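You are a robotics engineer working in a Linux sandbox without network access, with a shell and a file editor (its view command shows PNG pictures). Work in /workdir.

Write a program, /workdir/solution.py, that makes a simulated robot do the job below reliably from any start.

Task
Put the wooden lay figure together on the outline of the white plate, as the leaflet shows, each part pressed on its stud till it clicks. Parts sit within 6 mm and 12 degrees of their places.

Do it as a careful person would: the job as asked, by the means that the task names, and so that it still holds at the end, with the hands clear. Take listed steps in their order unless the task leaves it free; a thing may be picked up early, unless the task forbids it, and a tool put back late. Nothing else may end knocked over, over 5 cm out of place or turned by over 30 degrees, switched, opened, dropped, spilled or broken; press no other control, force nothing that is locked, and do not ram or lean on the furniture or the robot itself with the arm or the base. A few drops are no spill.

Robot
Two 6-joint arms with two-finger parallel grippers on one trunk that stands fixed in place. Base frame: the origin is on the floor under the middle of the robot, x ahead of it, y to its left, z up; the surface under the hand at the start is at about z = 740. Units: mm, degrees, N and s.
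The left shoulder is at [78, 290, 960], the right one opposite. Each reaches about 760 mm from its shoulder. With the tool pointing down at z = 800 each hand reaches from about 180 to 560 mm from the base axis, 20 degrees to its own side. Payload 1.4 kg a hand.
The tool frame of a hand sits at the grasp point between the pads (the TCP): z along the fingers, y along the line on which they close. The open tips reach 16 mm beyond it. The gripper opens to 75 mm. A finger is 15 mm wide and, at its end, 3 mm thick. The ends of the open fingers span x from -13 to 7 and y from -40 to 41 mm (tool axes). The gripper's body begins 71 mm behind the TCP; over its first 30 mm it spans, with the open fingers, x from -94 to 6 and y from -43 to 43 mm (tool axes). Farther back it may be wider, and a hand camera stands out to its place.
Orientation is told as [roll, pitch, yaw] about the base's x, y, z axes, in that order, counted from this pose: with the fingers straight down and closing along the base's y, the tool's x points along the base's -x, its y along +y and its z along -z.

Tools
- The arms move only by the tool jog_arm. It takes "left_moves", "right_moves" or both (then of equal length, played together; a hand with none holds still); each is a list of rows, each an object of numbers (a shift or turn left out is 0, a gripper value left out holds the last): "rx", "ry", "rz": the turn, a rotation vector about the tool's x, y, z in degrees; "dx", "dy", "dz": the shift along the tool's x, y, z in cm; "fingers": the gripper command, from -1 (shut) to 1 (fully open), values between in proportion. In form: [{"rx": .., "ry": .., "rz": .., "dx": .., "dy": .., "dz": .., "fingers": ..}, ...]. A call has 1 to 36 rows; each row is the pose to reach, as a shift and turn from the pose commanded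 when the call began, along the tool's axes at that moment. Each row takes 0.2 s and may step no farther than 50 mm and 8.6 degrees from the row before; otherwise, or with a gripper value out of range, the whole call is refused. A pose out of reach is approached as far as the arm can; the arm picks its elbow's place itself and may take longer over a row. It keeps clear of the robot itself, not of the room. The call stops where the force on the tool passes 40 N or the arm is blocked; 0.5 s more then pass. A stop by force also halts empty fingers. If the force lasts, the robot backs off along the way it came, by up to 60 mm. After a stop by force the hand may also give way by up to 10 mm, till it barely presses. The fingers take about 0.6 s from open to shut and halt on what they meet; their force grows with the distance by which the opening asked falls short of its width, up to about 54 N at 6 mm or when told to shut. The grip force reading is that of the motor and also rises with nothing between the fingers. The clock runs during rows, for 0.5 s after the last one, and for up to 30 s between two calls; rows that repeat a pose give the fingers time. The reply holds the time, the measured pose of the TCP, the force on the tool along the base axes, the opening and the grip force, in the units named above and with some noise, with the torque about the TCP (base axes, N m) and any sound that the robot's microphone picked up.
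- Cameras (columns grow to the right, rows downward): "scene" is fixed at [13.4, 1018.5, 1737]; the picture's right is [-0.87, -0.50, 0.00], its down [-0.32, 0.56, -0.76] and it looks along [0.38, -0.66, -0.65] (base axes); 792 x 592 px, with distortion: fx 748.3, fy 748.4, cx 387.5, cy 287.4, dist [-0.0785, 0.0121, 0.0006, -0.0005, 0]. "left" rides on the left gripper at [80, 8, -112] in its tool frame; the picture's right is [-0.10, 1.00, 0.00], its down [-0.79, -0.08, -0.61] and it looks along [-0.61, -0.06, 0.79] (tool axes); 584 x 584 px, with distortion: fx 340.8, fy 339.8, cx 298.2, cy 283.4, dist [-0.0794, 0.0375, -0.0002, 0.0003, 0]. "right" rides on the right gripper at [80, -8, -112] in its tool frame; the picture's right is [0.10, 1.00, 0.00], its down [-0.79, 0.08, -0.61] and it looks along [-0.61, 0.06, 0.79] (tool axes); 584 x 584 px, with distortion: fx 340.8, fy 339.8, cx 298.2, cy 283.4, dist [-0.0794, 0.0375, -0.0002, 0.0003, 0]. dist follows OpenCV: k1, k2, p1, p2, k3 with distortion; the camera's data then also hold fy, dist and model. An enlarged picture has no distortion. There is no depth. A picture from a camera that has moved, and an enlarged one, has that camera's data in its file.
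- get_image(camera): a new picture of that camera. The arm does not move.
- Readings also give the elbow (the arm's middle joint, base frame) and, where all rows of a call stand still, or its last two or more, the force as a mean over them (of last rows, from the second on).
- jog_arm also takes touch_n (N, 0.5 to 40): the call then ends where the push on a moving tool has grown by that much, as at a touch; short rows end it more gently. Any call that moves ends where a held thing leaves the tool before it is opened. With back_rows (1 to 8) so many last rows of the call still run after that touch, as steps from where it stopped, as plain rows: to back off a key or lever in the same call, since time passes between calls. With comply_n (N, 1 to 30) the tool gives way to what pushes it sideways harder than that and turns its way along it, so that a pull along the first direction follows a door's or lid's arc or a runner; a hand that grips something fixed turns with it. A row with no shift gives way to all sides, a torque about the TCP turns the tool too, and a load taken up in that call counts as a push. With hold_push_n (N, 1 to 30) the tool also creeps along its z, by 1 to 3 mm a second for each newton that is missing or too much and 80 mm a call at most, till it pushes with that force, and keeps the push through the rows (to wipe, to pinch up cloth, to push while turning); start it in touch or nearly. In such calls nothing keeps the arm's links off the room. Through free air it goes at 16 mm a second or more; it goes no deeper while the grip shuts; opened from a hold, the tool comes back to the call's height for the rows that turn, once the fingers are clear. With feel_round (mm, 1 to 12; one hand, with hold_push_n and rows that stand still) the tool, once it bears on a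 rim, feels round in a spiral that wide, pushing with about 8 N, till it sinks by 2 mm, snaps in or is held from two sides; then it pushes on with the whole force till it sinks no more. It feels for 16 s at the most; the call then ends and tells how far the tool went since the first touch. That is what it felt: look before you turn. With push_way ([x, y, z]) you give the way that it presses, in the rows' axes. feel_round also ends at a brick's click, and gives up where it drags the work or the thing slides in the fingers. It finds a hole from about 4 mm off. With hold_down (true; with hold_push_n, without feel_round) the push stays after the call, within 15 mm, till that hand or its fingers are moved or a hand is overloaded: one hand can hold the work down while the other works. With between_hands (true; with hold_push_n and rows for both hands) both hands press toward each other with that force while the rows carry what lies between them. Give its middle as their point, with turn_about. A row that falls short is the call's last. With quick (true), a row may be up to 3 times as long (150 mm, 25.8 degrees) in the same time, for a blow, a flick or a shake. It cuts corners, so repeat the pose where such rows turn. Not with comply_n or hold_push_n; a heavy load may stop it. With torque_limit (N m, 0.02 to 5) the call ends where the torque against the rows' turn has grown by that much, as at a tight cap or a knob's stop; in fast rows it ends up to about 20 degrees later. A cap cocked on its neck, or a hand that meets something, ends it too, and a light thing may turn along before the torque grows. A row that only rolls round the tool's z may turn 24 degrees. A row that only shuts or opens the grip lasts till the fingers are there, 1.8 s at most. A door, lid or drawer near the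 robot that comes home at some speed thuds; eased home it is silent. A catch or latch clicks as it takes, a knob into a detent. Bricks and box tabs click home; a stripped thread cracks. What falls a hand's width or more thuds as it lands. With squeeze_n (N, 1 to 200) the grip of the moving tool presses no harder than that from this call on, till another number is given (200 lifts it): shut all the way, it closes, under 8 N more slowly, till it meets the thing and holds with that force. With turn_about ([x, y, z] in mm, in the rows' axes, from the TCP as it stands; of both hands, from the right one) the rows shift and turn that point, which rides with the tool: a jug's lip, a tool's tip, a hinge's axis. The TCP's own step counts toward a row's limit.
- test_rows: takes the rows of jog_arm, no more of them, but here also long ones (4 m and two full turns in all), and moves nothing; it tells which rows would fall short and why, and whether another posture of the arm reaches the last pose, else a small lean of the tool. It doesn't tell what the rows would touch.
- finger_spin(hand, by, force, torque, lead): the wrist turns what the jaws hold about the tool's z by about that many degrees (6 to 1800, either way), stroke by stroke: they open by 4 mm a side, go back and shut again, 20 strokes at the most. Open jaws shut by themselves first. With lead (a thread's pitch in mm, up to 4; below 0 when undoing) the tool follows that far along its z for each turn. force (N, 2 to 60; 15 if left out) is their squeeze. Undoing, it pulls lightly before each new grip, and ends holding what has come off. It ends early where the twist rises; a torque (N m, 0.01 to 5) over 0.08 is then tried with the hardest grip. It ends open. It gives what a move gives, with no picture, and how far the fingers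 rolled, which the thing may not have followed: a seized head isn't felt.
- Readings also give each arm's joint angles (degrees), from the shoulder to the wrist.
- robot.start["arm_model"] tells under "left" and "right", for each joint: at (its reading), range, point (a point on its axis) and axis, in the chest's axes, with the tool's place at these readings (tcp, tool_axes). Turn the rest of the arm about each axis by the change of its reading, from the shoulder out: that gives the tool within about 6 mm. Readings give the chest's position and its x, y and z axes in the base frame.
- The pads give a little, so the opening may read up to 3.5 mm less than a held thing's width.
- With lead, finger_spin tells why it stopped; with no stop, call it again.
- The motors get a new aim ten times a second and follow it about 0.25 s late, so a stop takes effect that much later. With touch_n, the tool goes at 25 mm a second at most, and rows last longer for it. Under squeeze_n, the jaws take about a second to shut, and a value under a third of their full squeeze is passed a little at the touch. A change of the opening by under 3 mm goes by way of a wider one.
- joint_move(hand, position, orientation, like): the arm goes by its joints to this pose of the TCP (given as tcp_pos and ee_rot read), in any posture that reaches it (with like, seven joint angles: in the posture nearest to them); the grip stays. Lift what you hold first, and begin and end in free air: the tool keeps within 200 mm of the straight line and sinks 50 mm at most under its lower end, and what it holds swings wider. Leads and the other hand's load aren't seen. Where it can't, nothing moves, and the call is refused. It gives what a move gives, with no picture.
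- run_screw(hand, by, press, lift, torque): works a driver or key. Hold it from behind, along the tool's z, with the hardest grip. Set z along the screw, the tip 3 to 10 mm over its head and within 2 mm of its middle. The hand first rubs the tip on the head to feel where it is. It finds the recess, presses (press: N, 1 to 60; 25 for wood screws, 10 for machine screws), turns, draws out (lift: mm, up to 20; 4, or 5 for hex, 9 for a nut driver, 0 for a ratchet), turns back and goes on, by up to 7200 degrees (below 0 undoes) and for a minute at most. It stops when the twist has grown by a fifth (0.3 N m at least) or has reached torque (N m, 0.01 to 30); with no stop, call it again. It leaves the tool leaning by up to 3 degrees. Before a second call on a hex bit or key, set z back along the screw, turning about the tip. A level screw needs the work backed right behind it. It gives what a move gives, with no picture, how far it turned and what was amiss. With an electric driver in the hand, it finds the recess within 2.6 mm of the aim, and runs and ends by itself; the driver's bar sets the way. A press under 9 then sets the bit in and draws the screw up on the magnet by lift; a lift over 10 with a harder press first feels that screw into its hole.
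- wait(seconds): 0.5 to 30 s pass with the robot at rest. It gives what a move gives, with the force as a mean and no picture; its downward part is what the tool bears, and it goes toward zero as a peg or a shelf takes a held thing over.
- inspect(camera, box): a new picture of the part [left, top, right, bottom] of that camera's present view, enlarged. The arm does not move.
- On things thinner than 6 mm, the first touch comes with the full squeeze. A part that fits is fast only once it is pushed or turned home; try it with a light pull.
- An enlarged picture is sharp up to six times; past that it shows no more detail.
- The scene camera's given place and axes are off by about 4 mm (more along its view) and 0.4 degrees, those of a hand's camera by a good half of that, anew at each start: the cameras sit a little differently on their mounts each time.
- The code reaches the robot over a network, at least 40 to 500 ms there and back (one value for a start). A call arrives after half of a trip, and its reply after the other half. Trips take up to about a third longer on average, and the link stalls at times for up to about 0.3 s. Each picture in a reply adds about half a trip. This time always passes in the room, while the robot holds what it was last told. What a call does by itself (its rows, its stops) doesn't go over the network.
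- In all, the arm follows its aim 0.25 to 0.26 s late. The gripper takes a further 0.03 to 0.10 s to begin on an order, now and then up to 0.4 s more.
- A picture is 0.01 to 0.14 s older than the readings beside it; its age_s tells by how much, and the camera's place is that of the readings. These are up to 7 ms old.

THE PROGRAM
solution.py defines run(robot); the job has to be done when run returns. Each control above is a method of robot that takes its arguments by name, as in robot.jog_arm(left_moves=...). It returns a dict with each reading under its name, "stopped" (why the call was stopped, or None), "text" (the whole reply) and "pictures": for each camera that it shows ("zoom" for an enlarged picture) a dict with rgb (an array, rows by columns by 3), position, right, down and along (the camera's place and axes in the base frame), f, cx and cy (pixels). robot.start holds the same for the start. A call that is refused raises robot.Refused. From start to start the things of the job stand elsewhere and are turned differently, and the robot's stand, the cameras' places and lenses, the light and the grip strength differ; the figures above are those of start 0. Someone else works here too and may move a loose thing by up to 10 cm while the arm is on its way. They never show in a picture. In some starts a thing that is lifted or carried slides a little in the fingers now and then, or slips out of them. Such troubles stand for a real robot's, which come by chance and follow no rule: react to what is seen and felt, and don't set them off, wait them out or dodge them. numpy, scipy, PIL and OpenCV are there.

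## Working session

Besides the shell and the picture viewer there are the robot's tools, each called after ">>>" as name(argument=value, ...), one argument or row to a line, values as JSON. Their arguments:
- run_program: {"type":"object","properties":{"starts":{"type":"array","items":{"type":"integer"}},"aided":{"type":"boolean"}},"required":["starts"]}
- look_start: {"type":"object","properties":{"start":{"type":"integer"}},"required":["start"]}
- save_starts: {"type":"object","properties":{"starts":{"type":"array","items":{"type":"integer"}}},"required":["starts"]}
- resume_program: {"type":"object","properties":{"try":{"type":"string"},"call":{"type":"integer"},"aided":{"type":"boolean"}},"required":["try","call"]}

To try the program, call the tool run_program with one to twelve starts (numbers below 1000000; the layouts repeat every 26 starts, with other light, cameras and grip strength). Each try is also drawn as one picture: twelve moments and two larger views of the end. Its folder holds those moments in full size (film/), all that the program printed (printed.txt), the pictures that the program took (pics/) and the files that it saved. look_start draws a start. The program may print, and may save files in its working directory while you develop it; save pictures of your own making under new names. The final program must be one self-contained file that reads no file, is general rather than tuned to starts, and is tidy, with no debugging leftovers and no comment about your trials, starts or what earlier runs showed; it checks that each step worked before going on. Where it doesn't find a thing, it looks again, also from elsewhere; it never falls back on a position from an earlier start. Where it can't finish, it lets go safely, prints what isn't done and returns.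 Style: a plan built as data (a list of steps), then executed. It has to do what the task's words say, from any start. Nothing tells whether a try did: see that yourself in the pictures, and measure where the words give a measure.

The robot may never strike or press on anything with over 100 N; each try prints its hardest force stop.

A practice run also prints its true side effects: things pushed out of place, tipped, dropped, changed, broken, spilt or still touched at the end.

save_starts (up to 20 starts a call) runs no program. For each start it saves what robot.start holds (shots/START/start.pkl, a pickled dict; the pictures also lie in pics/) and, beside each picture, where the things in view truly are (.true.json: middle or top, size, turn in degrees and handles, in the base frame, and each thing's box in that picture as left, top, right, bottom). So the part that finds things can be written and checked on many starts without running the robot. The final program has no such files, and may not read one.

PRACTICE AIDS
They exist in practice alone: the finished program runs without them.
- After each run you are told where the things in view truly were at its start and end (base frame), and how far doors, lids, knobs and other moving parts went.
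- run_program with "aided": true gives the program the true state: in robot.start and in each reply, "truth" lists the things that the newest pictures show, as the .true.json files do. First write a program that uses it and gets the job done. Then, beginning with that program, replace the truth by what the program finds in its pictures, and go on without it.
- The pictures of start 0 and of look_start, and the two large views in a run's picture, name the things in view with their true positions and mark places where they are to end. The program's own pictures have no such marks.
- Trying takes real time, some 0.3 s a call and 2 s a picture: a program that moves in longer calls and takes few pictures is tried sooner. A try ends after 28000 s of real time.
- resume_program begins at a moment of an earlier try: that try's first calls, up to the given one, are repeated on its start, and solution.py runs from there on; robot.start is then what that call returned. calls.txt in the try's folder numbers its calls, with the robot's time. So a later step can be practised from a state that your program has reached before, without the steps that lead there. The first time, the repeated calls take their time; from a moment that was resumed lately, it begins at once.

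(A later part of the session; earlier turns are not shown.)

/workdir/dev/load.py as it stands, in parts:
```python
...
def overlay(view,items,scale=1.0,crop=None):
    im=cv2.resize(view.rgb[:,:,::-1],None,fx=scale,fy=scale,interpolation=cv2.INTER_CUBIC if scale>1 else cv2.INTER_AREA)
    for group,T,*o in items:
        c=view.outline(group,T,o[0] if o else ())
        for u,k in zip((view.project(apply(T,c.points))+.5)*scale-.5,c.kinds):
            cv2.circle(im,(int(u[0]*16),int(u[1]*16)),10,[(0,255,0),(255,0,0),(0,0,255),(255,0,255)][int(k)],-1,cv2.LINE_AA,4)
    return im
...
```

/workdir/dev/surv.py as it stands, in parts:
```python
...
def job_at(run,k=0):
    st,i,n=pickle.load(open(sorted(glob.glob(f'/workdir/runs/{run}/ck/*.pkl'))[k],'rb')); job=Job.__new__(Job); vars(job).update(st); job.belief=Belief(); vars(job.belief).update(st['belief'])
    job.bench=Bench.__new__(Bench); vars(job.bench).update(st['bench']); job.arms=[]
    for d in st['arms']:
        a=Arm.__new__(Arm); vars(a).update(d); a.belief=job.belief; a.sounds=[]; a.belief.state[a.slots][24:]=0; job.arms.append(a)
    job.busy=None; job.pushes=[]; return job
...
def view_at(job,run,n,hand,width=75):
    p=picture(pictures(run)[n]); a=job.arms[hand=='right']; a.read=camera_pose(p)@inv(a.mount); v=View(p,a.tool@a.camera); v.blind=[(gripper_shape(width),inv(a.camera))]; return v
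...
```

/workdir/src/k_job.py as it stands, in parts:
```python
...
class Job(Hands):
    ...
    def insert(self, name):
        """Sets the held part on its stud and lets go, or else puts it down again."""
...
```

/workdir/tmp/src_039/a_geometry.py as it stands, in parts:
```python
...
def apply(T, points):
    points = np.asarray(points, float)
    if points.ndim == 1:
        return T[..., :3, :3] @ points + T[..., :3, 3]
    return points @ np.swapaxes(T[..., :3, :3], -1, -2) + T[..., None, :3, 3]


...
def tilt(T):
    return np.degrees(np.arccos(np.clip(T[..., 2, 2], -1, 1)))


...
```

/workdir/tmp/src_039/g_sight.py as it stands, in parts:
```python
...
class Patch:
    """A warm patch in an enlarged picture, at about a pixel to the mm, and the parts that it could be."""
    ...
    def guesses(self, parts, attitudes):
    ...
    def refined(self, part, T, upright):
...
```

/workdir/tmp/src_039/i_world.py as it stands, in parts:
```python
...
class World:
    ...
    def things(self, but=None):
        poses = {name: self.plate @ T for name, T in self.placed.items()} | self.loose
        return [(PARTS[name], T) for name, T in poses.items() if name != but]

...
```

View /workdir/tmp/a.jpg

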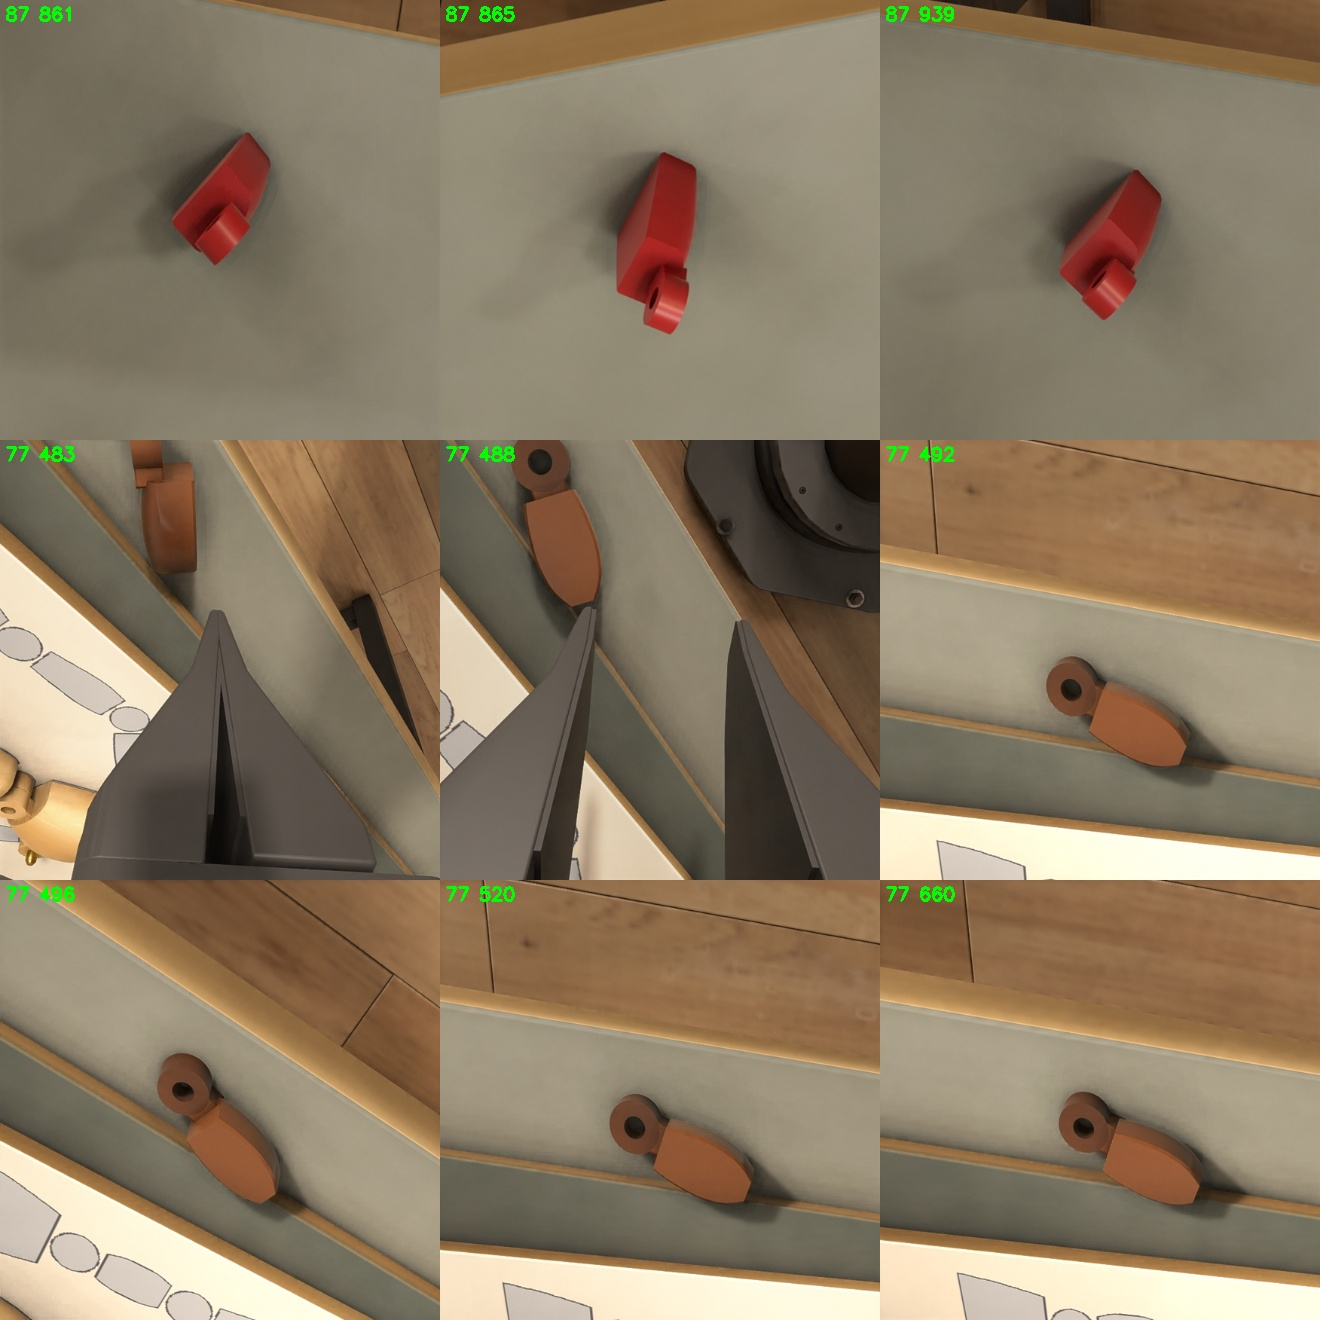

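```bash
cd /workdir; cat src/d_vision.py; cat > tmp/t4.py <<'E'
import sys; sys.path.insert(0,'/workdir/dev')
from surv import *
run='040_start77'; ck=[i for i,f in enumerate(sorted(glob.glob(f'runs/{run}/ck/*'))) if '/12_' in f][0]
job=job_at(run,ck); job.loose.pop('dark foot'); ims=[]
for n in (492,496,520,660):
    v=view_at(job,run,n,'right'); spot=np.array([320,-127,755.])
    p=Patch(v,spot,job.bench,job.plate,job.things(),WARM,False); parts=[PARTS['dark foot'],PARTS['dark hand']]
    G=p.guesses(parts,ASKEW); print(n,p.area,p.colours,[(round(g[0],2),g[1].kind,int(tilt(g[2]))) for g in G[:9]])
    for part in parts:
        fs=[p.refined(part,g[2],False) for g in G if g[1] is part][:4]; print('   ',part.kind,[(round(f.share,2),round(f.score,2),int(tilt(f.T)),apply(f.T,part.middle).round().tolist()) for f in fs])
        f=max(fs,key=lambda f:f.score); ims.append(cv2.resize(overlay(v,[([(part,I4)],f.T)]),(400,400)))
    ims.append(cv2.cvtColor(cv2.resize((p.image*255).astype(np.uint8),(400,400),interpolation=0),cv2.COLOR_GRAY2BGR))
cv2.imwrite('tmp/a.jpg',np.vstack([np.hstack(ims[i:i+3]) for i in range(0,9,3)]))
E
python tmp/t4.py
```

```text
# -------------------------------------------------------------------------------------- fitting to pictures


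WARMTH = np.array([1, .45], np.float32)  # weights of red over green and of green over blue


def camera_pose(picture):
    R = np.array([picture["right"], picture["down"], picture["along"]], float).T
    return pose(Rotation.from_matrix(R).as_matrix(), picture["position"])


@dataclass
class Fit:
    T: np.ndarray
    share: float  # of the contour in sight that lies on an edge of the picture
    seen: float  # length of that contour
    spread: np.ndarray  # covariance of the turn and the shift
    score: float = 0.  # takes in how well the silhouette fits as well


class View:
    """An enlarged (so undistorted) picture and the best known pose of its camera."""

    def __init__(self, picture, T=None):
        self.f, self.centre = picture["f"], np.array([picture["cx"], picture["cy"]])
        self.rgb = np.ascontiguousarray(picture["rgb"])
        self.size = np.array(self.rgb.shape[1::-1])
        self.T = camera_pose(picture) if T is None else T
        self.blind = []  # shapes and poses, in the camera's frame, that block the view
        self.tone = np.log(self.rgb.astype(np.float32) + 12)
        self.smoothed = {}

    def image(self, blur):
        if blur not in self.smoothed:
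            self.smoothed[blur] = cv2.GaussianBlur(np.sqrt(self.rgb.astype(np.float32) + 4), (0, 0), blur)
        return self.smoothed[blur]

    def pixels(self, local):
        return local[..., :2] / np.maximum(local[..., 2:], 1) * self.f + self.centre

    def project(self, points):
        return self.pixels(apply(inv(self.T), points))

    def inside(self, pixels, border=3):
        return ((pixels > border) & (pixels < self.size - 1 - border)).all(-1)

    def on_level(self, pixels, z):
        rays = np.concatenate([(pixels - self.centre) / self.f, np.ones_like(pixels[..., :1])], -1) @ self.T[:3, :3].T
        return self.T[:3, 3] + rays * (z - self.T[2, 3]) / np.minimum(rays[..., 2:], -1e-3)

    def shade(self):
        return self.tone[..., 1]

    def warmth(self):
        return -np.diff(cv2.GaussianBlur(self.tone, (0, 0), .8), axis=2) @ WARMTH

    def painted(self, pieces):
        """The pixels that convex pieces cover."""
        mask = np.zeros(self.rgb.shape[:2], np.uint8)
        for piece in pieces:
            local = apply(inv(self.T), piece)
            ahead, behind = local[local[:, 2] >= 25], local[local[:, 2] < 25]
            if len(ahead):
                cuts = ahead[:, None] + (behind - ahead[:, None]) * (25 - ahead[:, None, 2:]) / (behind - ahead[:, None])[..., 2:]
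                pixels = self.pixels(np.vstack([ahead, cuts.reshape(-1, 3)]))
                cv2.fillConvexPoly(mask, cv2.convexHull(pixels.round().astype(np.int32)), 1)
        return mask > 0

    def blocked(self):
        return self.painted([piece for shape, at in self.blind for piece in shape.pieces(self.T @ at, 2.5)])

    def outline(self, group, T, others=()):
        """What the camera sees of a group of placed shapes at the pose T, in the group's frame."""
        to_camera = inv(self.T) @ T
        eye = inv(to_camera)[:3, 3]
        blockers = [(s, inv(to_camera) @ at, 1.2) for s, at in self.blind] + [(s, inv(T) @ at, .6) for s, at in others]
        found = []
        for shape, at in group:
            middle = apply(to_camera @ at, shape.middle)
            if shape is not PLATE and not self.inside(self.pixels(middle), -self.f * shape.radius / max(middle[2], 1)):
                continue
            contour = shape.contour(apply(inv(at), eye)).moved(at)
            local = apply(to_camera, contour.points)
            contour = contour[self.inside(self.pixels(local)) & (local[:, 2] > 30) & (local[:, 2] < 4000)]
            for other, where, grow in blockers + [(s, w, .6) for s, w in group if s is not shape]:
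                back = inv(where)
                contour = contour[~other.hides(apply(back, contour.points), apply(back, eye), grow)]
            found.append(contour)
        return Contour.joined(found) if found else Contour(np.zeros((0, 3)), np.zeros((0, 3)), np.zeros(0), np.zeros(0))

    def profiles(self, contour, T, reach):
        """Edge strength across each contour point, out to reach pixels to both sides."""
        to_camera = inv(self.T) @ T
        local = apply(to_camera, contour.points)
        normals = unit((contour.normals @ to_camera[:3, :3].T)[:, :2])
        step = .5 if reach <= 4 else 1. if reach <= 12 else 2.
        offsets = np.arange(-reach - 3 * step, reach + 3.1 * step, step)
        places = self.pixels(local)[:, None] + offsets[:, None] * normals[:, None]
        values = cv2.remap(self.image(max(.8, .8 * step)), places.astype(np.float32), None, cv2.INTER_LINEAR,
                           borderMode=cv2.BORDER_REPLICATE)
        slope = values[:, 4:-2] - values[:, 2:-4]
        strength = np.sqrt((slope ** 2).sum(2))
        kinds = contour.kinds[:, None]
        if reach > 4:
            warmer_inside = slope[..., 2] - slope[..., 0]
            strength = np.where(kinds == RIM, (2 * warmer_inside).clip(0) + .4 * strength, strength)
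        grey = values.sum(2)
        line = (grey[:, :-6] + grey[:, 6:] - 2 * grey[:, 3:-3]).clip(0) * .3
        strength = np.where(kinds == LINE, line if reach <= 12 else slope.sum(2).clip(0) * .6, strength)
        return local, normals, offsets[3:-3], strength

    def edges(self, contour, T, reach):
        """For each contour point: the way to the likeliest edge in pixels, and that edge's strength."""
        local, normals, offsets, strength = self.profiles(contour, T, reach)
        peaks = np.zeros_like(strength)
        peaks[:, 1:-1] = strength[:, 1:-1] * (strength[:, 1:-1] >= np.maximum(strength[:, :-2], strength[:, 2:]))
        k = (np.sqrt(peaks) * np.exp(-.5 * (offsets / reach) ** 2)).argmax(1).clip(1, len(offsets) - 2)
        rows = np.arange(len(k))
        a, b, c = strength[rows, k - 1], strength[rows, k], strength[rows, k + 1]
        way = offsets[k] + (offsets[1] - offsets[0]) * np.clip(.5 * (a - c) / np.minimum(a - 2 * b + c, -1e-6), -.5, .5)
        return local, normals, way, peaks[rows, k]

    def fit(self, group, T, sigma, reaches=(10, 6, 4, 3, 2), pivot=None, others=(), prior=None):
        """Refines the pose of a group.  sigma: how far it may turn and shift from the prior about the pivot."""
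        prior = T if prior is None else prior
        pivot = group[0][0].middle if pivot is None else pivot
        stiffness = np.diag(1 / np.square(np.broadcast_to(sigma, 6).astype(float)))
        contour = drawn = None
        for reach in reaches:
            if contour is None or gap(drawn, T)[0] > 1.5 or gap(drawn, T)[1] > 2:
                contour, drawn = self.outline(group, T, others), T
            used = contour if reach <= 4 else contour[contour.kinds != CREASE]
            if len(used.points) < 12:
                return Fit(T, 0, 0, inv(stiffness))
            local, normals, way, strength = self.edges(used, T, reach)
            push = np.c_[normals, -(normals * local[:, :2]).sum(1) / local[:, 2]] * (self.f / local[:, 2:])
            push = push @ self.T[:3, :3].T
            centre = apply(T, pivot)
            J = np.c_[np.radians(np.cross(apply(T, used.points) - centre, push)), push]
            strayed = np.r_[turn_of(T[:3, :3] @ prior[:3, :3].T), centre - apply(prior, pivot)]
            trust = (strength > .1) * used.lengths * np.where(used.kinds == CREASE, .6, 1) / max(1, reach / 3) ** 2
            change = np.zeros(6)
            for softness in (.6, .4, .25, .25, .25):
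                weights = trust / (1 + ((way - J @ change) / (softness * reach)) ** 2)
                information = J.T @ (J * weights[:, None]) + stiffness
                change = np.linalg.solve(information, J.T @ (weights * way) - stiffness @ strayed)
            T = shifted(turned_about(centre, turn(change[:3])), change[3:]) @ T
        good = (np.abs(way - J @ change) < .8) * np.minimum(strength / .5, 1)
        return Fit(T, good @ used.lengths / used.lengths.sum(), used.lengths.sum(), inv(information))

    def slides(self, group, T, reach, others=(), count=3):
        """Poses that shift and roll the group's image, by up to reach pixels, onto the picture's edges."""
        contour = self.outline(group, T, others)
        contour = contour[contour.kinds != CREASE]
        contour = contour[::len(contour.points) // 400 + 1]
        if len(contour.points) < 12:
            return [T]
        cell = max(2, round(reach / 16))
        small = cv2.resize(self.image(.6 * cell), None, fx=1 / cell, fy=1 / cell, interpolation=cv2.INTER_AREA)
        n = int(reach / cell) + 1
        slopes = np.stack([cv2.Sobel(small, cv2.CV_32F, *d, scale=.25) for d in ((1, 0), (0, 1))], -1)
        cues = np.stack([2 * (slopes[:, :, 2] - slopes[:, :, 0]), slopes.sum(2)])
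        cues = np.pad(cues / (norm(cues, axis=-1, keepdims=True) + .5), ((0, 0), (n, n), (n, n), (0, 0)))
        windows = np.lib.stride_tricks.sliding_window_view(cues, (2 * n + 1, 2 * n + 1), (1, 2))
        to_camera = inv(self.T) @ T
        middle = apply(to_camera, contour.points).mean(0)
        tries = []
        for roll in (0, -3, 3) if reach > 25 else (0,):
            for scale in (1, .95, 1.05) if reach > 25 else (1,):
                moved = shifted(pose(turn(roll * unit(middle))), (scale - 1) * middle) @ to_camera
                pixels = self.pixels(apply(moved, contour.points))
                k = self.inside(pixels, cell)
                normals = unit((contour.normals[k] @ moved[:3, :3].T)[:, :2]).astype(np.float32)
                column, row = (pixels[k] / cell).astype(int).T
                agree = np.einsum("nkij,nk->nij", windows[(contour.kinds[k] != RIM) * 1, row, column], normals)
                either = contour.kinds[k] == BORDER
                agree[either] = np.abs(agree[either])
                score = (agree.clip(0) ** 2).sum(0)
                for _ in range(count):
                    i, j = np.unravel_index(score.argmax(), score.shape)
                    tries.append((score[i, j], np.array([j - n, i - n]) * cell, moved))
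                    score[max(i - 3, 0):i + 4, max(j - 3, 0):j + 4] = 0
        best = []
        for _, shift, moved in sorted(tries, key=lambda t: -t[0]):
            if all(norm(shift - other) > 3 * cell for other, _ in best):
                aim = np.r_[middle[:2] / middle[2] + shift / self.f, 1]
                best.append((shift, self.T @ pose(turn_between(unit(middle), unit(aim))) @ moved))
        return [T for _, T in best[:count]]

    def search(self, group, T, sigma, reach, enough=.7, **options):
        """Fits a group that may lie up to reach pixels from where it is expected."""
        best = None
        for start in self.slides(group, T, reach, options.get("others", ())):
            fit = self.fit(group, start, sigma, (16, 12, 8, 6, 4, 3, 2), prior=T, **options)
            if best is None or fit.share > best.share:
                best = fit
            if best.share > enough:
                break
        return best


492 535 ['dark'] [(0.64, 'hand', 27), (0.64, 'hand', 20), (0.63, 'hand', 89), (0.63, 'hand', 27), (0.63, 'hand', 180), (0.62, 'foot', 27), (0.62, 'hand', 140), (0.62, 'hand', 20), (0.62, 'foot', 89)]
    foot [(np.float64(0.38), np.float64(0.51), 28, [328.0, -124.0, 752.0]), (np.float64(0.27), np.float64(0.45), 99, [328.0, -122.0, 754.0]), (np.float64(0.36), np.float64(0.51), 38, [326.0, -123.0, 756.0]), (np.float64(0.21), np.float64(0.4), 147, [329.0, -122.0, 753.0])]
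    hand [(np.float64(0.39), np.float64(0.51), 32, [329.0, -125.0, 748.0]), (np.float64(0.33), np.float64(0.5), 26, [327.0, -123.0, 752.0]), (np.float64(0.27), np.float64(0.45), 103, [326.0, -121.0, 761.0]), (np.float64(0.39), np.float64(0.51), 32, [329.0, -125.0, 748.0])]
496 525 ['dark'] [(0.66, 'hand', 27), (0.64, 'foot', 27), (0.64, 'hand', 89), (0.62, 'hand', 180), (0.61, 'hand', 140), (0.61, 'foot', 89), (0.61, 'hand', 140), (0.61, 'hand', 27), (0.61, 'hand', 89)]
    foot [(np.float64(0.3), np.float64(0.47), 31, [320.0, -127.0, 760.0]), (np.float64(0.38), np.float64(0.48), 81, [323.0, -125.0, 755.0]), (np.float64(0.36), np.float64(0.48), 4, [321.0, -129.0, 756.0]), (np.float64(0.25), np.float64(0.42), 118, [326.0, -125.0, 751.0])]
    hand [(np.float64(0.3), np.float64(0.46), 22, [325.0, -127.0, 753.0]), (np.float64(0.35), np.float64(0.48), 74, [321.0, -128.0, 758.0]), (np.float64(0.19), np.float64(0.41), 175, [323.0, -126.0, 755.0]), (np.float64(0.3), np.float64(0.47), 129, [322.0, -128.0, 757.0])]
520 531 ['dark'] [(0.63, 'hand', 20), (0.63, 'hand', 27), (0.63, 'hand', 89), (0.63, 'hand', 179), (0.62, 'hand', 28), (0.61, 'hand', 180), (0.61, 'foot', 89), (0.61, 'hand', 140), (0.61, 'hand', 20)]
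    foot [(np.float64(0.27), np.float64(0.45), 98, [328.0, -121.0, 754.0]), (np.float64(0.4), np.float64(0.52), 26, [328.0, -124.0, 752.0]), (np.float64(0.34), np.float64(0.5), 38, [327.0, -123.0, 756.0]), (np.float64(0.4), np.float64(0.53), 160, [327.0, -123.0, 754.0])]
    hand [(np.float64(0.35), np.float64(0.5), 26, [327.0, -123.0, 752.0]), (np.float64(0.4), np.float64(0.52), 31, [329.0, -125.0, 749.0]), (np.float64(0.29), np.float64(0.45), 101, [327.0, -122.0, 758.0]), (np.float64(0.58), np.float64(0.62), 176, [327.0, -123.0, 753.0])]
660 540 ['dark'] [(0.69, 'hand', 27), (0.65, 'foot', 27), (0.64, 'hand', 140), (0.62, 'hand', 180), (0.62, 'hand', 27), (0.62, 'hand', 140), (0.61, 'hand', 180), (0.61, 'hand', 20), (0.61, 'hand', 20)]
    foot [(np.float64(0.36), np.float64(0.48), 22, [324.0, -122.0, 756.0]), (np.float64(0.17), np.float64(0.4), 149, [325.0, -121.0, 753.0]), (np.float64(0.33), np.float64(0.48), 137, [324.0, -122.0, 755.0]), (np.float64(0.25), np.float64(0.42), 14, [326.0, -122.0, 749.0])]
    hand [(np.float64(0.33), np.float64(0.5), 18, [321.0, -121.0, 759.0]), (np.float64(0.32), np.float64(0.49), 143, [320.0, -121.0, 760.0]), (np.float64(0.21), np.float64(0.4), 176, [321.0, -120.0, 762.0]), (np.float64(0.22), np.float64(0.43), 19, [323.0, -121.0, 756.0])]
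```

View /workdir/tmp/a.jpg

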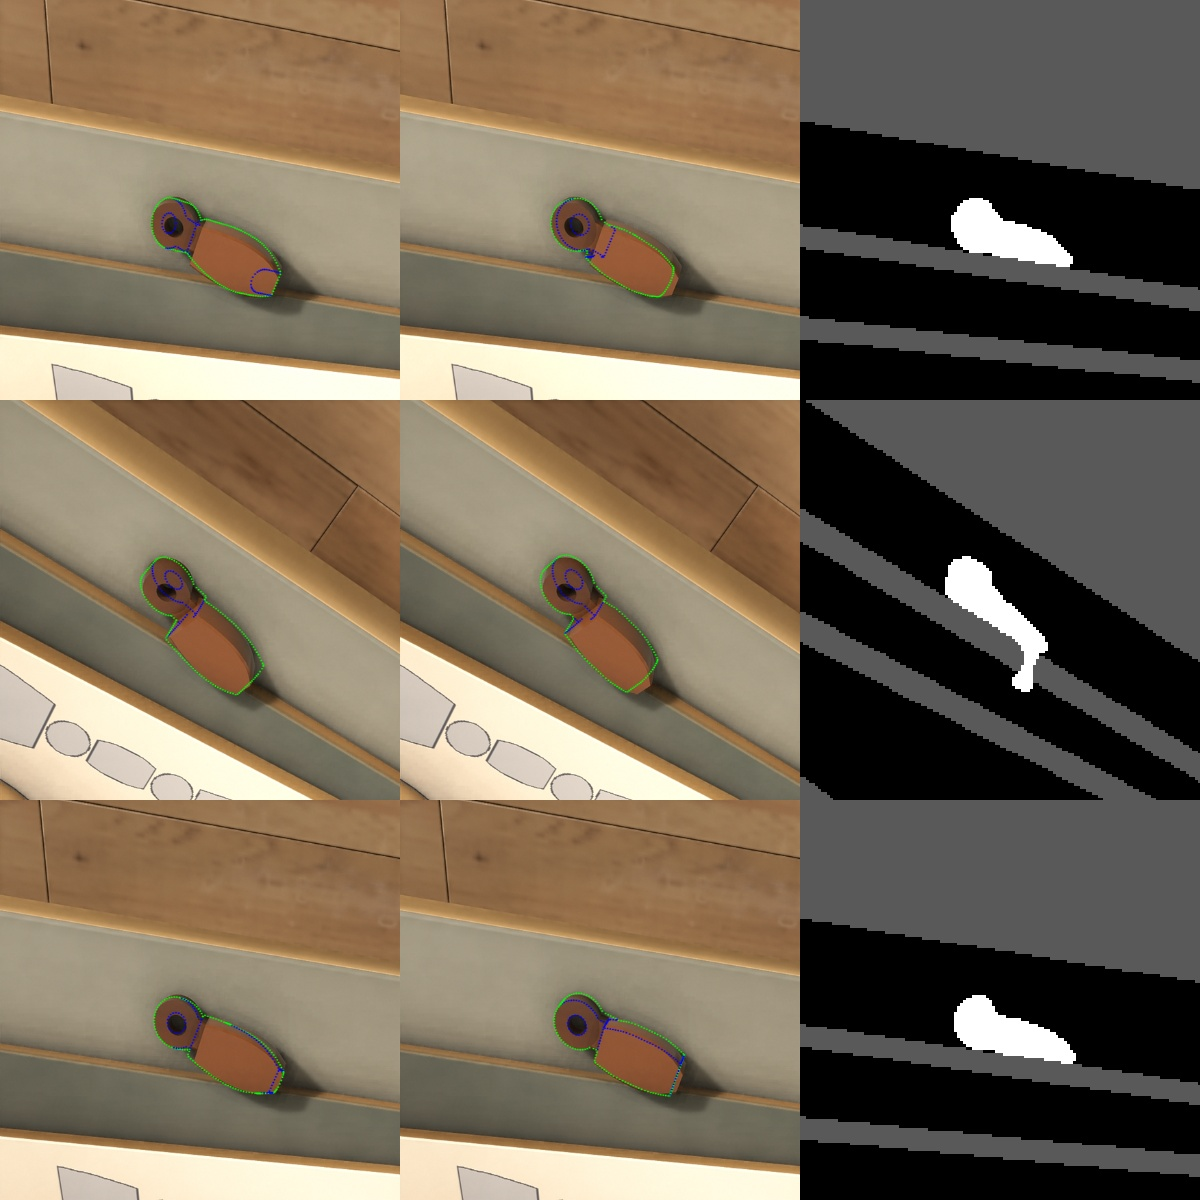

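```bash
cd /workdir; ls; wc -l src/*; cat solution.py
```

```text
dev
old
pics
runs
shots
solution.py
src
start0
tmp
    89 src/a_geometry.py
   264 src/b_kit.py
    99 src/c_arm.py
   201 src/d_vision.py
   253 src/e_motion.py
   135 src/f_plate.py
   128 src/g_sight.py
   353 src/h_grasp.py
   272 src/i_world.py
   278 src/j_hands.py
   434 src/k_job.py
  2506 total
import sys,os; sys.path.insert(0,'/workdir/dev')
from drive import *
def run(robot):
    n=int(os.getcwd().split('start')[-1])
    drive(robot,cap=100,deaf={74:4,75:19,76:3,77:12,80:1}.get(n,0))
```

```bash
cd /workdir; cat src/g_sight.py src/i_world.py
```

```text
# ------------------------------------------------------------------------------------------ finding the parts

UPRIGHT = [(0, 0)]
ASKEW = [(28, 0), (-28, 0), (0, 20), (0, -20), (90, 0), (-90, 0), (140, 0), (-140, 0), (180, 0)]  # roll and pitch


def unexplained(view, bench, plate, known, split=False):
    """The middles of warm patches of a part's size that none of the known things accounts for."""
    xs, ys = np.arange(bench.low[0] - 260, bench.high[0] + 260, 1.5), np.arange(bench.edge - 15, bench.high[1] + 130, 1.5)
    grid = bench.grid(xs, ys, BOARD_TOP + 6)
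    taken = bench.clutter(view, plate) | view.painted([p for shape, T in known for p in shape.pieces(T, 3)])
    warmth = from_above(view, np.where(taken, np.nan, view.warmth()), grid)
    if np.isnan(warmth).all():
        return []
    warm = (warmth - np.nanpercentile(warmth, 40) > WARM).astype(np.uint8)
    warm = cv2.morphologyEx(cv2.morphologyEx(warm, cv2.MORPH_CLOSE, disc(2)), cv2.MORPH_OPEN, disc(1))
    warm = cv2.morphologyEx(warm | cv2.morphologyEx(warm, cv2.MORPH_CLOSE, disc(7)) & np.isnan(warmth), cv2.MORPH_OPEN, disc(2))
    if split:
        bulk = cv2.dilate(cv2.morphologyEx(warm, cv2.MORPH_OPEN, disc(12)), disc(2))
        warm = cv2.morphologyEx(warm & ~bulk, cv2.MORPH_OPEN, disc(3))
    count, labels, stats, middles = cv2.connectedComponentsWithStats(warm)
    return [grid[int(middles[i, 1]), int(middles[i, 0])] for i in range(1, count)
            if 110 < stats[i, 4] * 1.5 ** 2 < 7500 and stats[i, 2:4].max() * 1.5 < 190]


class Patch:
    """A warm patch in an enlarged picture, at about a pixel to the mm, and the parts that it could be."""

    def __init__(self, view, spot, bench, plate, known, least, crowded):
        """least: how warm a pixel of it is; crowded: whether other things may have merged with the part."""
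        self.view, self.bench, self.plate, self.known = view, bench, plate, known
        self.scale = apply(inv(view.T), spot)[2] / view.f
        vague = bench.clutter(view, plate) | view.blocked() | view.painted([p for s, T in known for p in s.pieces(T, 1)])
        chroma = self.shrunk(-np.diff(view.tone, axis=2))
        self.vague = self.shrunk(vague.astype(np.float32)) > .3
        if not self.vague.all():
            chroma -= np.percentile(chroma[~self.vague], 35, axis=0)
        warm = (chroma @ WARMTH > least) & ~self.vague
        warm = cv2.morphologyEx(warm.astype(np.uint8), cv2.MORPH_CLOSE, disc(2))
        warm = cv2.morphologyEx(warm, cv2.MORPH_OPEN, disc(2))
        bridged = warm | (cv2.morphologyEx(warm, cv2.MORPH_CLOSE, disc(8)) & self.vague)
        count, labels = cv2.connectedComponents(bridged)
        rows, columns = np.nonzero(warm)
        away = norm(np.c_[columns, rows] - view.project(spot) * self.scale, axis=1)
        self.area = 0
        if (away < 30).any():
            votes = np.bincount(labels[rows, columns], np.exp(-away / 8), count)
            self.own = (labels == votes.argmax()) & (away.min() < 30) & (bridged > 0)
            self.own &= norm(np.stack(np.indices(warm.shape)[::-1], -1) - view.project(spot) * self.scale, axis=-1) < 75
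            self.area = self.own.sum()
            self.image = np.where(self.own, 1, np.where(self.vague, .35, 0)).astype(np.float32)
            self.points = view.on_level(np.argwhere(self.own)[:, ::-1] / self.scale, spot[2])
            red, yellow = np.median(chroma[self.own & (warm > 0)], axis=0)
            hue = np.degrees(np.arctan2(yellow, red))
            self.colours = [c for c, fits in (("red", red > .55), ("dark", hue < 46 and red < .7), ("pale", hue > 38)) if fits]
            self.crowded = crowded or self.area > 3500
            self.spot = spot if self.crowded else self.points.mean(0)

    def shrunk(self, picture):
        return cv2.resize(picture, None, fx=self.scale, fy=self.scale, interpolation=cv2.INTER_AREA)

    def match(self, part, T, slide):
        """How well the part's silhouette fits the patch, and its pose where it fits best."""
        pixels = [self.view.project(p) * self.scale for p in part.pieces(T)]
        low, high = np.vstack(pixels).min(0).astype(int) - 6, np.vstack(pixels).max(0).astype(int) + 7
        inside = np.zeros((high - low)[::-1], np.uint8)
        for piece in pixels:
            cv2.fillConvexPoly(inside, cv2.convexHull(((piece - low - .5) * 8).astype(np.int32)), 1, shift=3)
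        around = cv2.dilate(inside, disc(4)) - inside
        stencil = inside * (1 / inside.sum() + .5 / max(self.area, inside.sum())) - around / around.sum()
        window = cv2.warpAffine(self.image, np.c_[np.eye(2), slide - low], tuple(high - low + 2 * slide), borderValue=.35)
        _, score, _, at = cv2.minMaxLoc(cv2.matchTemplate(window, stencil.astype(np.float32), cv2.TM_CCORR))
        middle = apply(T, part.middle)
        aim = self.view.on_level(self.view.project(middle) + (np.array(at) - slide) / self.scale, middle[2])
        return score / 1.5, shifted(T, aim - middle)

    def placed(self, part, R, middle):
        """The part at rest in this attitude, where the line of sight to that middle puts it."""
        T = pose(R, middle - R @ part.middle)
        for _ in range(2):
            height = apply(self.bench.rested(part, T, self.plate), part.middle)[2]
            T = pose(R, self.view.on_level(self.view.project(middle), height) - R @ part.middle)
        return T

    def guesses(self, parts, attitudes):
        spreads, axes = np.linalg.eigh(np.cov(self.points[:, :2].T))
        axis, length = np.degrees(np.arctan2(axes[1, 1], axes[0, 1])), np.ptp(self.points[:, :2] @ axes[:, 1])
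        slim = spreads[1] > 2.6 * spreads[0] and not self.crowded
        angles = axis + (np.add.outer([0, 180], [-12, 0, 12]).ravel() if slim else np.arange(0, 360, 20))
        found = []
        for part in parts:
            if length < 1.5 * part.radius - 22:
                continue
            for roll, pitch in attitudes:
                R = turn(pitch * Y) @ turn(roll * X)
                middle = apply(self.placed(part, R, self.spot), part.middle)
                poses = pose(turn(np.outer(angles, Z)) @ R)
                tries = [self.match(part, shifted(T, middle - apply(T, part.middle)), 34 if self.crowded else 14) for T in poses]
                for k in np.argsort([-score for score, _ in tries])[:2]:
                    found.append((tries[k][0], part, tries[k][1], (roll, pitch) == (0, 0)))
        return sorted(found, key=lambda f: -f[0])

    def refined(self, part, T, upright):
        middle = apply(T, part.middle)
        _, T = max((self.match(part, turned_about(middle, turn(a * Z)) @ T, 4) for a in (-8, -4, 0, 4, 8)), key=lambda m: m[0])
        T = self.placed(part, T[:3, :3], apply(T, part.middle))
        flat = upright and self.bench.flat_under(apply(T, part.corners), self.plate, 2)
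        fit = self.view.fit([(part, HERE)], T, (1, 1, 10, 6, 6, 2) if flat else (14, 14, 14, 6, 6, 3),
                            (16, 12, 8, 6, 4, 4, 3, 2, 2), others=self.known)
        fit.score = (fit.share + self.match(part, fit.T, 0)[0]) / 2
        return fit

    def recognise(self, names):
        """The best fit of each likely part."""
        parts = [PARTS[name] for name in names if self.area > 150 and PARTS[name].colour in self.colours]
        fits = {}
        for attitudes, most in ((UPRIGHT, 5), (ASKEW, 9)) if parts else ():
            guesses = self.guesses(parts, attitudes)
            for score, part, T, upright in guesses[:most]:
                if score > max(guesses[0][0] - .15, .4):
                    fit = self.refined(part, T, upright)
                    if part.name not in fits or fit.score > fits[part.name].score:
                        fits[part.name] = fit
            if any(fit.share > .72 and fit.score > .78 for fit in fits.values()):
                break
        return fits


# ------------------------------------------------------------------------------- keeping track of the things

CARRY_HEIGHT = PLATE_TOP + 40  # of the lowest point of the gripper and its load
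FARTHEST = 770.  # from a shoulder, that a part can be fetched from
FLAT, ASLANT, IN_HAND = (1, 1, 8, 5, 5, 2), (10, 10, 10, 5, 5, 3), (5, 5, 5, 3, 3, 3)  # how freely a fit may move a part


class Setback(Exception):
    """A move didn't come off; a fresh look may mend it."""


@dataclass
class Load:
    part: Part
    tool: np.ndarray  # in the part's frame
    width: float  # between the fingers
    seat_cost: float

    def at(self, arm):
        return arm.tool @ inv(self.tool)


class World:
    """The arms, and what is known of the plate and the parts."""

    def __init__(self, robot):
        self.robot, self.belief, self.sounds = robot, Belief(), []
        self.arms = [Arm(robot, hand, self.belief, self.sounds) for hand in SIDE]
        self.bench = self.busy = None
        self.loose = {}  # poses of the loose parts
        self.placed = {}  # poses of the parts of the figure, in the plate's frame
        self.load = None  # in the busy hand

    @property
    def plate(self):
        return self.belief.plate

    def things(self, but=None):
        poses = {name: self.plate @ T for name, T in self.placed.items()} | self.loose
        return [(PARTS[name], T) for name, T in poses.items() if name != but]

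    def relief(self, but=None):
        return relief_of(self.bench, self.plate, [(PLATE, self.plate)] + self.things(but))

    def arm_near(self, point):
        return self.arms[int(point[1] < 0)]

    def travel(self, arm, goal, opening=None):
        """Goes up, across and down to the goal, with the other arm out of the way."""
        if self.busy not in (None, arm):
            self.park(self.busy)
        self.busy = arm
        if arm.slack(goal) < -1:
            raise Setback(f"a place is out of the {arm.hand} arm's reach")
        points = gripper_points(FULL_OPENING)
        if self.load:
            points = np.vstack([points, apply(inv(self.load.tool), self.load.part.corners[::10])])
        clear = max([CARRY_HEIGHT] + [apply(T, part.corners)[:, 2].max() + 15 for part, T in self.things()])

        def lowest(T):
            return apply(T, points)[:, 2].min()

        def at_height(T, height):
            moved = shifted(T, Z * (max(height, clear) - lowest(T)))
            return moved if lowest(T) < clear or arm.slack(moved) > 3 else T

        start, end = (at_height(T, lowest(T)) for T in (arm.tool, goal))
        across = arm.swing(start, end)
        shares = np.linspace(0, 1, len(across) + 1)[1:]
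        heights = lowest(start) + shares * (lowest(end) - lowest(start))
        relief, routes = relief_of(self.bench, self.plate, []) if self.bench else None, []
        for back in range(0, 200, 30):  # bowed towards the robot as far as it takes to pass the leaflet
            path = np.array([at_height(shifted(T, -back * np.sin(np.pi * s) * X), h) for T, s, h in zip(across, shares, heights)])
            near = relief.room(apply(path[:-1], points)) < len(ROOMS) - 1 if relief else False
            routes.append((np.sum(near + 2 * (arm.slack(path[:-1]) < -2)), back, path))
            if not np.any(near):
                break
        path = min(routes)[2]
        rise = [start, start] if gap(start, arm.tool)[0] > 3 else []
        fall = [end, goal] if gap(end, goal)[0] > 3 else []
        if arm.line(*rise, *path, *fall, pace=46, opening=opening, after=len(rise)):
            return
        if self.load or "left the tool" not in arm.reply["text"]:
            raise Setback(f"the {arm.hand} arm was stopped on its way")
        self.travel(arm, goal, opening)

    def park(self, arm):
        self.busy = arm
        self.travel(arm, pose(DOWN, [250, 450 * SIDE[arm.hand], 960]))
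        self.busy = None

    def sight_plate(self, arm, view, reach, doubt=0., bare_first=False):
        """Learns from where plate and figure, or else the bare plate, show in the view, up to reach mm from where they should."""
        plate, bare = self.plate, [(PLATE, HERE)]
        ways = [(bare + [(PARTS[name], T) for name, T in self.placed.items()], [(PARTS[name], T) for name, T in self.loose.items()])]
        if self.placed:
            ways.insert(0 if bare_first else 1, (bare, self.things()))
        sigma, pixels = (4, 4, 4, 12, 12, 12), reach * view.f / max(view.T[2, 3] - PLATE_TOP, 80)
        for group, others in ways:
            options = dict(pivot=apply(inv(plate), arm.tool[:3, 3]), others=others)
            fits = [view.fit(group, plate, sigma, (12, 8, 6, 4, 3, 2), **options)] if reach <= 8 else []
            if not fits or fits[0].share < .68:
                fits.append(view.search(group, plate, sigma, np.clip(pixels, 24, 130), **options))
            fit = max(fits, key=lambda f: f.share)
            if fit.share > .55 and fit.seen > 120:
                self.belief.place_plate(plate, doubt)
                arm.sight_plate(fit)
                view.T = arm.tool @ arm.camera
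                return True
        return False

    def facing(self):
        """The yaw at which a hand's picture shows the plate's long side level."""
        return (heading(self.plate) + 180) % 180 - 90

    def view_from_above(self, point, distance, arm=None, row=125):
        arm = arm or self.arm_near(point)
        self.travel(arm, arm.viewpoint(point, distance, self.facing(), row), None if self.load else FULL_OPENING)
        return arm

    def find_plate(self):
        def scene():
            height, width = self.robot.start["pictures"]["scene"]["rgb"].shape[:2]
            return View(self.robot.inspect(camera="scene", box=[0, 0, width, height])["pictures"]["zoom"])

        views = [scene()]
        for arm in self.arms:
            self.park(arm)
        fit = fit_plate(views + [scene()], (.01, .01, 3, 8, 8, .01))
        self.belief.place_plate(fit.T)
        for arm in self.arms:
            if fit.share < .4:
                self.travel(arm, arm.viewpoint(np.array([560, 60 * SIDE[arm.hand], PLATE_TOP]), 430, 0, 170))
                fit = fit_plate([arm.look()], (5, 5, 5, 20, 20, 20))
                self.belief.place_plate(fit.T, 25)
        if fit.share < .4:
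            raise Setback("the plate is not to be seen")

    def calibrate(self, arm):
        """Looks at the plate from a few places to learn how the arm's readings are off."""
        side, found, sightings = SIDE[arm.hand] * Y, False, 0
        for offset, distance, yaw in ((60, 300, 0), (130, 220, -30), (0, 230, -10), (90, 380, 10)):
            target = self.plate[:3, 3] + offset * side - 30 * X
            self.travel(arm, arm.viewpoint(target, distance, self.facing() + yaw * SIDE[arm.hand], 190), FULL_OPENING)
            found = found or arm.find_fingers()
            sightings += self.sight_plate(arm, arm.look(np.array([.1, 0, .9, .8]) * arm.lens[2]), 10 if sightings else 55)
            if found and sightings >= 2:
                return
        if sightings < 2:
            raise Setback(f"the {arm.hand} hand doesn't see the plate")

    def lookouts(self):
        """Arms and points to look at that cover the table round the plate."""
        middle = self.bench.frame[:3, 3] if self.bench else self.plate[:3, 3]
        return [(arm, middle + [ahead, aside * SIDE[arm.hand], -9]) for arm in self.arms
                for ahead, aside in ((-190, 60), (-190, 340), (30, 340))]

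    def overview(self, arm, point, distance=430):
        self.view_from_above(point, distance, arm)
        self.sight_plate(arm, arm.look_at(apply(self.plate, np.c_[PLATE_CORNERS, np.zeros(4)]), 0), 6)
        return arm.look()

    def survey(self):
        """Finds the board and all the loose parts."""
        views = [self.overview(arm, point) for arm, point in self.lookouts()]
        self.bench = self.bench or Bench(views, self.plate)
        self.loose = {}
        names = [name for name in PARTS if name not in self.placed]
        records, done = [], []
        for spot in sorted((spot for view in views for spot in self.spots_in(view)), key=lambda s: (self.remote(s), s[1])):
            if len(self.loose) == len(names):
                break
            if any(norm(spot - other) < 14 for other in done) or any(
                    norm(apply(T, part.corners)[:, :2] - spot[:2], axis=1).min() < 13 for part, T in self.things()):
                continue
            done.append(spot)
            records.append(self.study(spot, names))
            scores = np.array([[record[n].score if n in record else 0 for n in names] for record in records])
            self.loose = {names[j]: records[i][names[j]].T for i, j in zip(*linear_sum_assignment(scores, maximize=True))
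                          if scores[i, j] > 0}

    def remote(self, point):
        """Whether a point lies well behind the board, among the things that have no part in the job."""
        return self.bench.outside(point, self.plate)[0] > 65 and apply(inv(self.bench.frame), point)[1] > self.bench.high[1] + 65

    def spots_in(self, view, split=False):
        spots = unexplained(view, self.bench, self.plate, self.things(), split)
        return [spot for spot in spots if norm(np.abs(spot[:2]) - [60, 300]) < FARTHEST]

    def study(self, spot, names):
        """Looks closely at a spot and gives the fits of those of the named parts that may be what lies there."""
        arm = self.busy
        if arm:
            f, centre, size = arm.lens
            camera = arm.tool @ arm.camera
            local, ray = apply(inv(camera), spot), spot - camera[:3, 3]
            column, row = (local[:2] / local[2] * f + centre) / size
            room = 50 * f / local[2] / size
        if not arm or not (room < column < 1 - room and room < row < .43 - room / 2 and unit(ray)[2] < -.72 and norm(ray) < 500):
            arm = self.view_from_above(spot + [0, 70, 0], 370)
        view = arm.look_at(spot + ring((0, 0), 62, 0, 8), 0)
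        found = []
        for least, crowded in ((WARM, False), (2 * WARM, False), (WARM, True)):  # wood casts a faint warm glow on the plate
            found.append(Patch(view, spot, self.bench, self.plate, self.things(), least, crowded).recognise(names))
            if any(fit.share > .6 and fit.score > .7 for fit in found[-1].values()):
                break
        fits, stricter = max(found, key=lambda fits: max((fit.score for fit in fits.values()), default=0)), .08 * self.remote(spot)
        return {name: fit for name, fit in fits.items() if fit.score > .6 + stricter and fit.share > .45 + stricter}

    def search(self, name, near):
        """Looks for a part that isn't where it was: near a point first, then everywhere."""
        self.loose.pop(name, None)
        lookouts = [(None, near, 330), (None, near - 60 * X, 450)] + [(*lookout, 430) for lookout in self.lookouts()]
        for split in (False, True):
            tried = []
            for arm, point, distance in lookouts:
                view = self.overview(arm or self.arm_near(point), point, distance)
                spots = [s for s in self.spots_in(view, split) if not self.remote(s) or norm(s - near) < 110]
                for spot in sorted(spots, key=lambda s: norm(s - near)):
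                    if sum(norm(spot - other) < 18 for other in tried) < 2:
                        tried.append(spot)
                        self.identify(spot)
                        if name in self.loose:
                            return
            if split:
                self.survey()
                if name in self.loose:
                    return
        raise Setback(f"the {name} is not to be found")

    def identify(self, spot):
        """Takes note of the loose part at a spot, be it one that is missing or one that was moved there."""
        fits = self.study(spot, [name for name in PARTS if name not in self.placed])
        name = max(fits, key=lambda n: fits[n].score + .08 * (n not in self.loose), default=None)
        if name and (name not in self.loose or fits[name].score > .72):
            self.loose[name] = fits[name].T

    def refit(self, view, name, T, reach):
        """The pose of a part that should lie within reach mm of T, or None."""
        part = PARTS[name]
        flat = tilt(T) < 4 and self.bench.flat_under(apply(T, part.corners), self.plate, 1)
        if flat:
            T = level_pose(*T[:2, 3], self.bench.level(T[:3, 3], self.plate), heading(T))
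        pixels = reach * view.f / norm(T[:3, 3] - view.T[:3, 3])
        fit = view.search([(part, HERE)], T, FLAT if flat else ASLANT, min(pixels, 90), .62, others=self.things(name))
        return fit.T if fit.share > .48 and fit.seen > 40 else None

    def refit_load(self, arm, view):
        """Measures how the part sits in the hand, and keeps it from being taken for something behind it."""
        part, grasp = self.load.part, self.load.tool
        tool, pivot = view.T @ inv(arm.camera), apply(grasp, 10 * Z)
        T, group = tool @ inv(grasp), [(part, HERE)]

        def fitted(start, coarse=()):
            return view.fit(group, start, IN_HAND, (*coarse, 4, 3, 2, 2), pivot=pivot)

        def better(fit, other):
            return other if other.share > fit.share + .04 else fit

        fit = better(fitted(T), fitted(T, (12, 8, 6, 4)))
        turns = [0 * X] + [angle * axis for angle in (12, -12, 25, -25, 42, -42) for axis in (tool[:3, 1], T[:3, 0], T[:3, 2])]
        for k, way in enumerate(turns):
            if fit.share > (.58 if k else .66):
                break
            start = turned_about(apply(T, pivot), turn(way)) @ T
            fit = better(fit, fitted(view.search(group, start, np.multiply(IN_HAND, 2), 40, .66, pivot=pivot).T))
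        if fit.share > .5:
            self.load.tool = inv(fit.T) @ tool
        view.blind.append((part, inv(self.load.tool @ arm.camera)))
        return fit.share > .5
```

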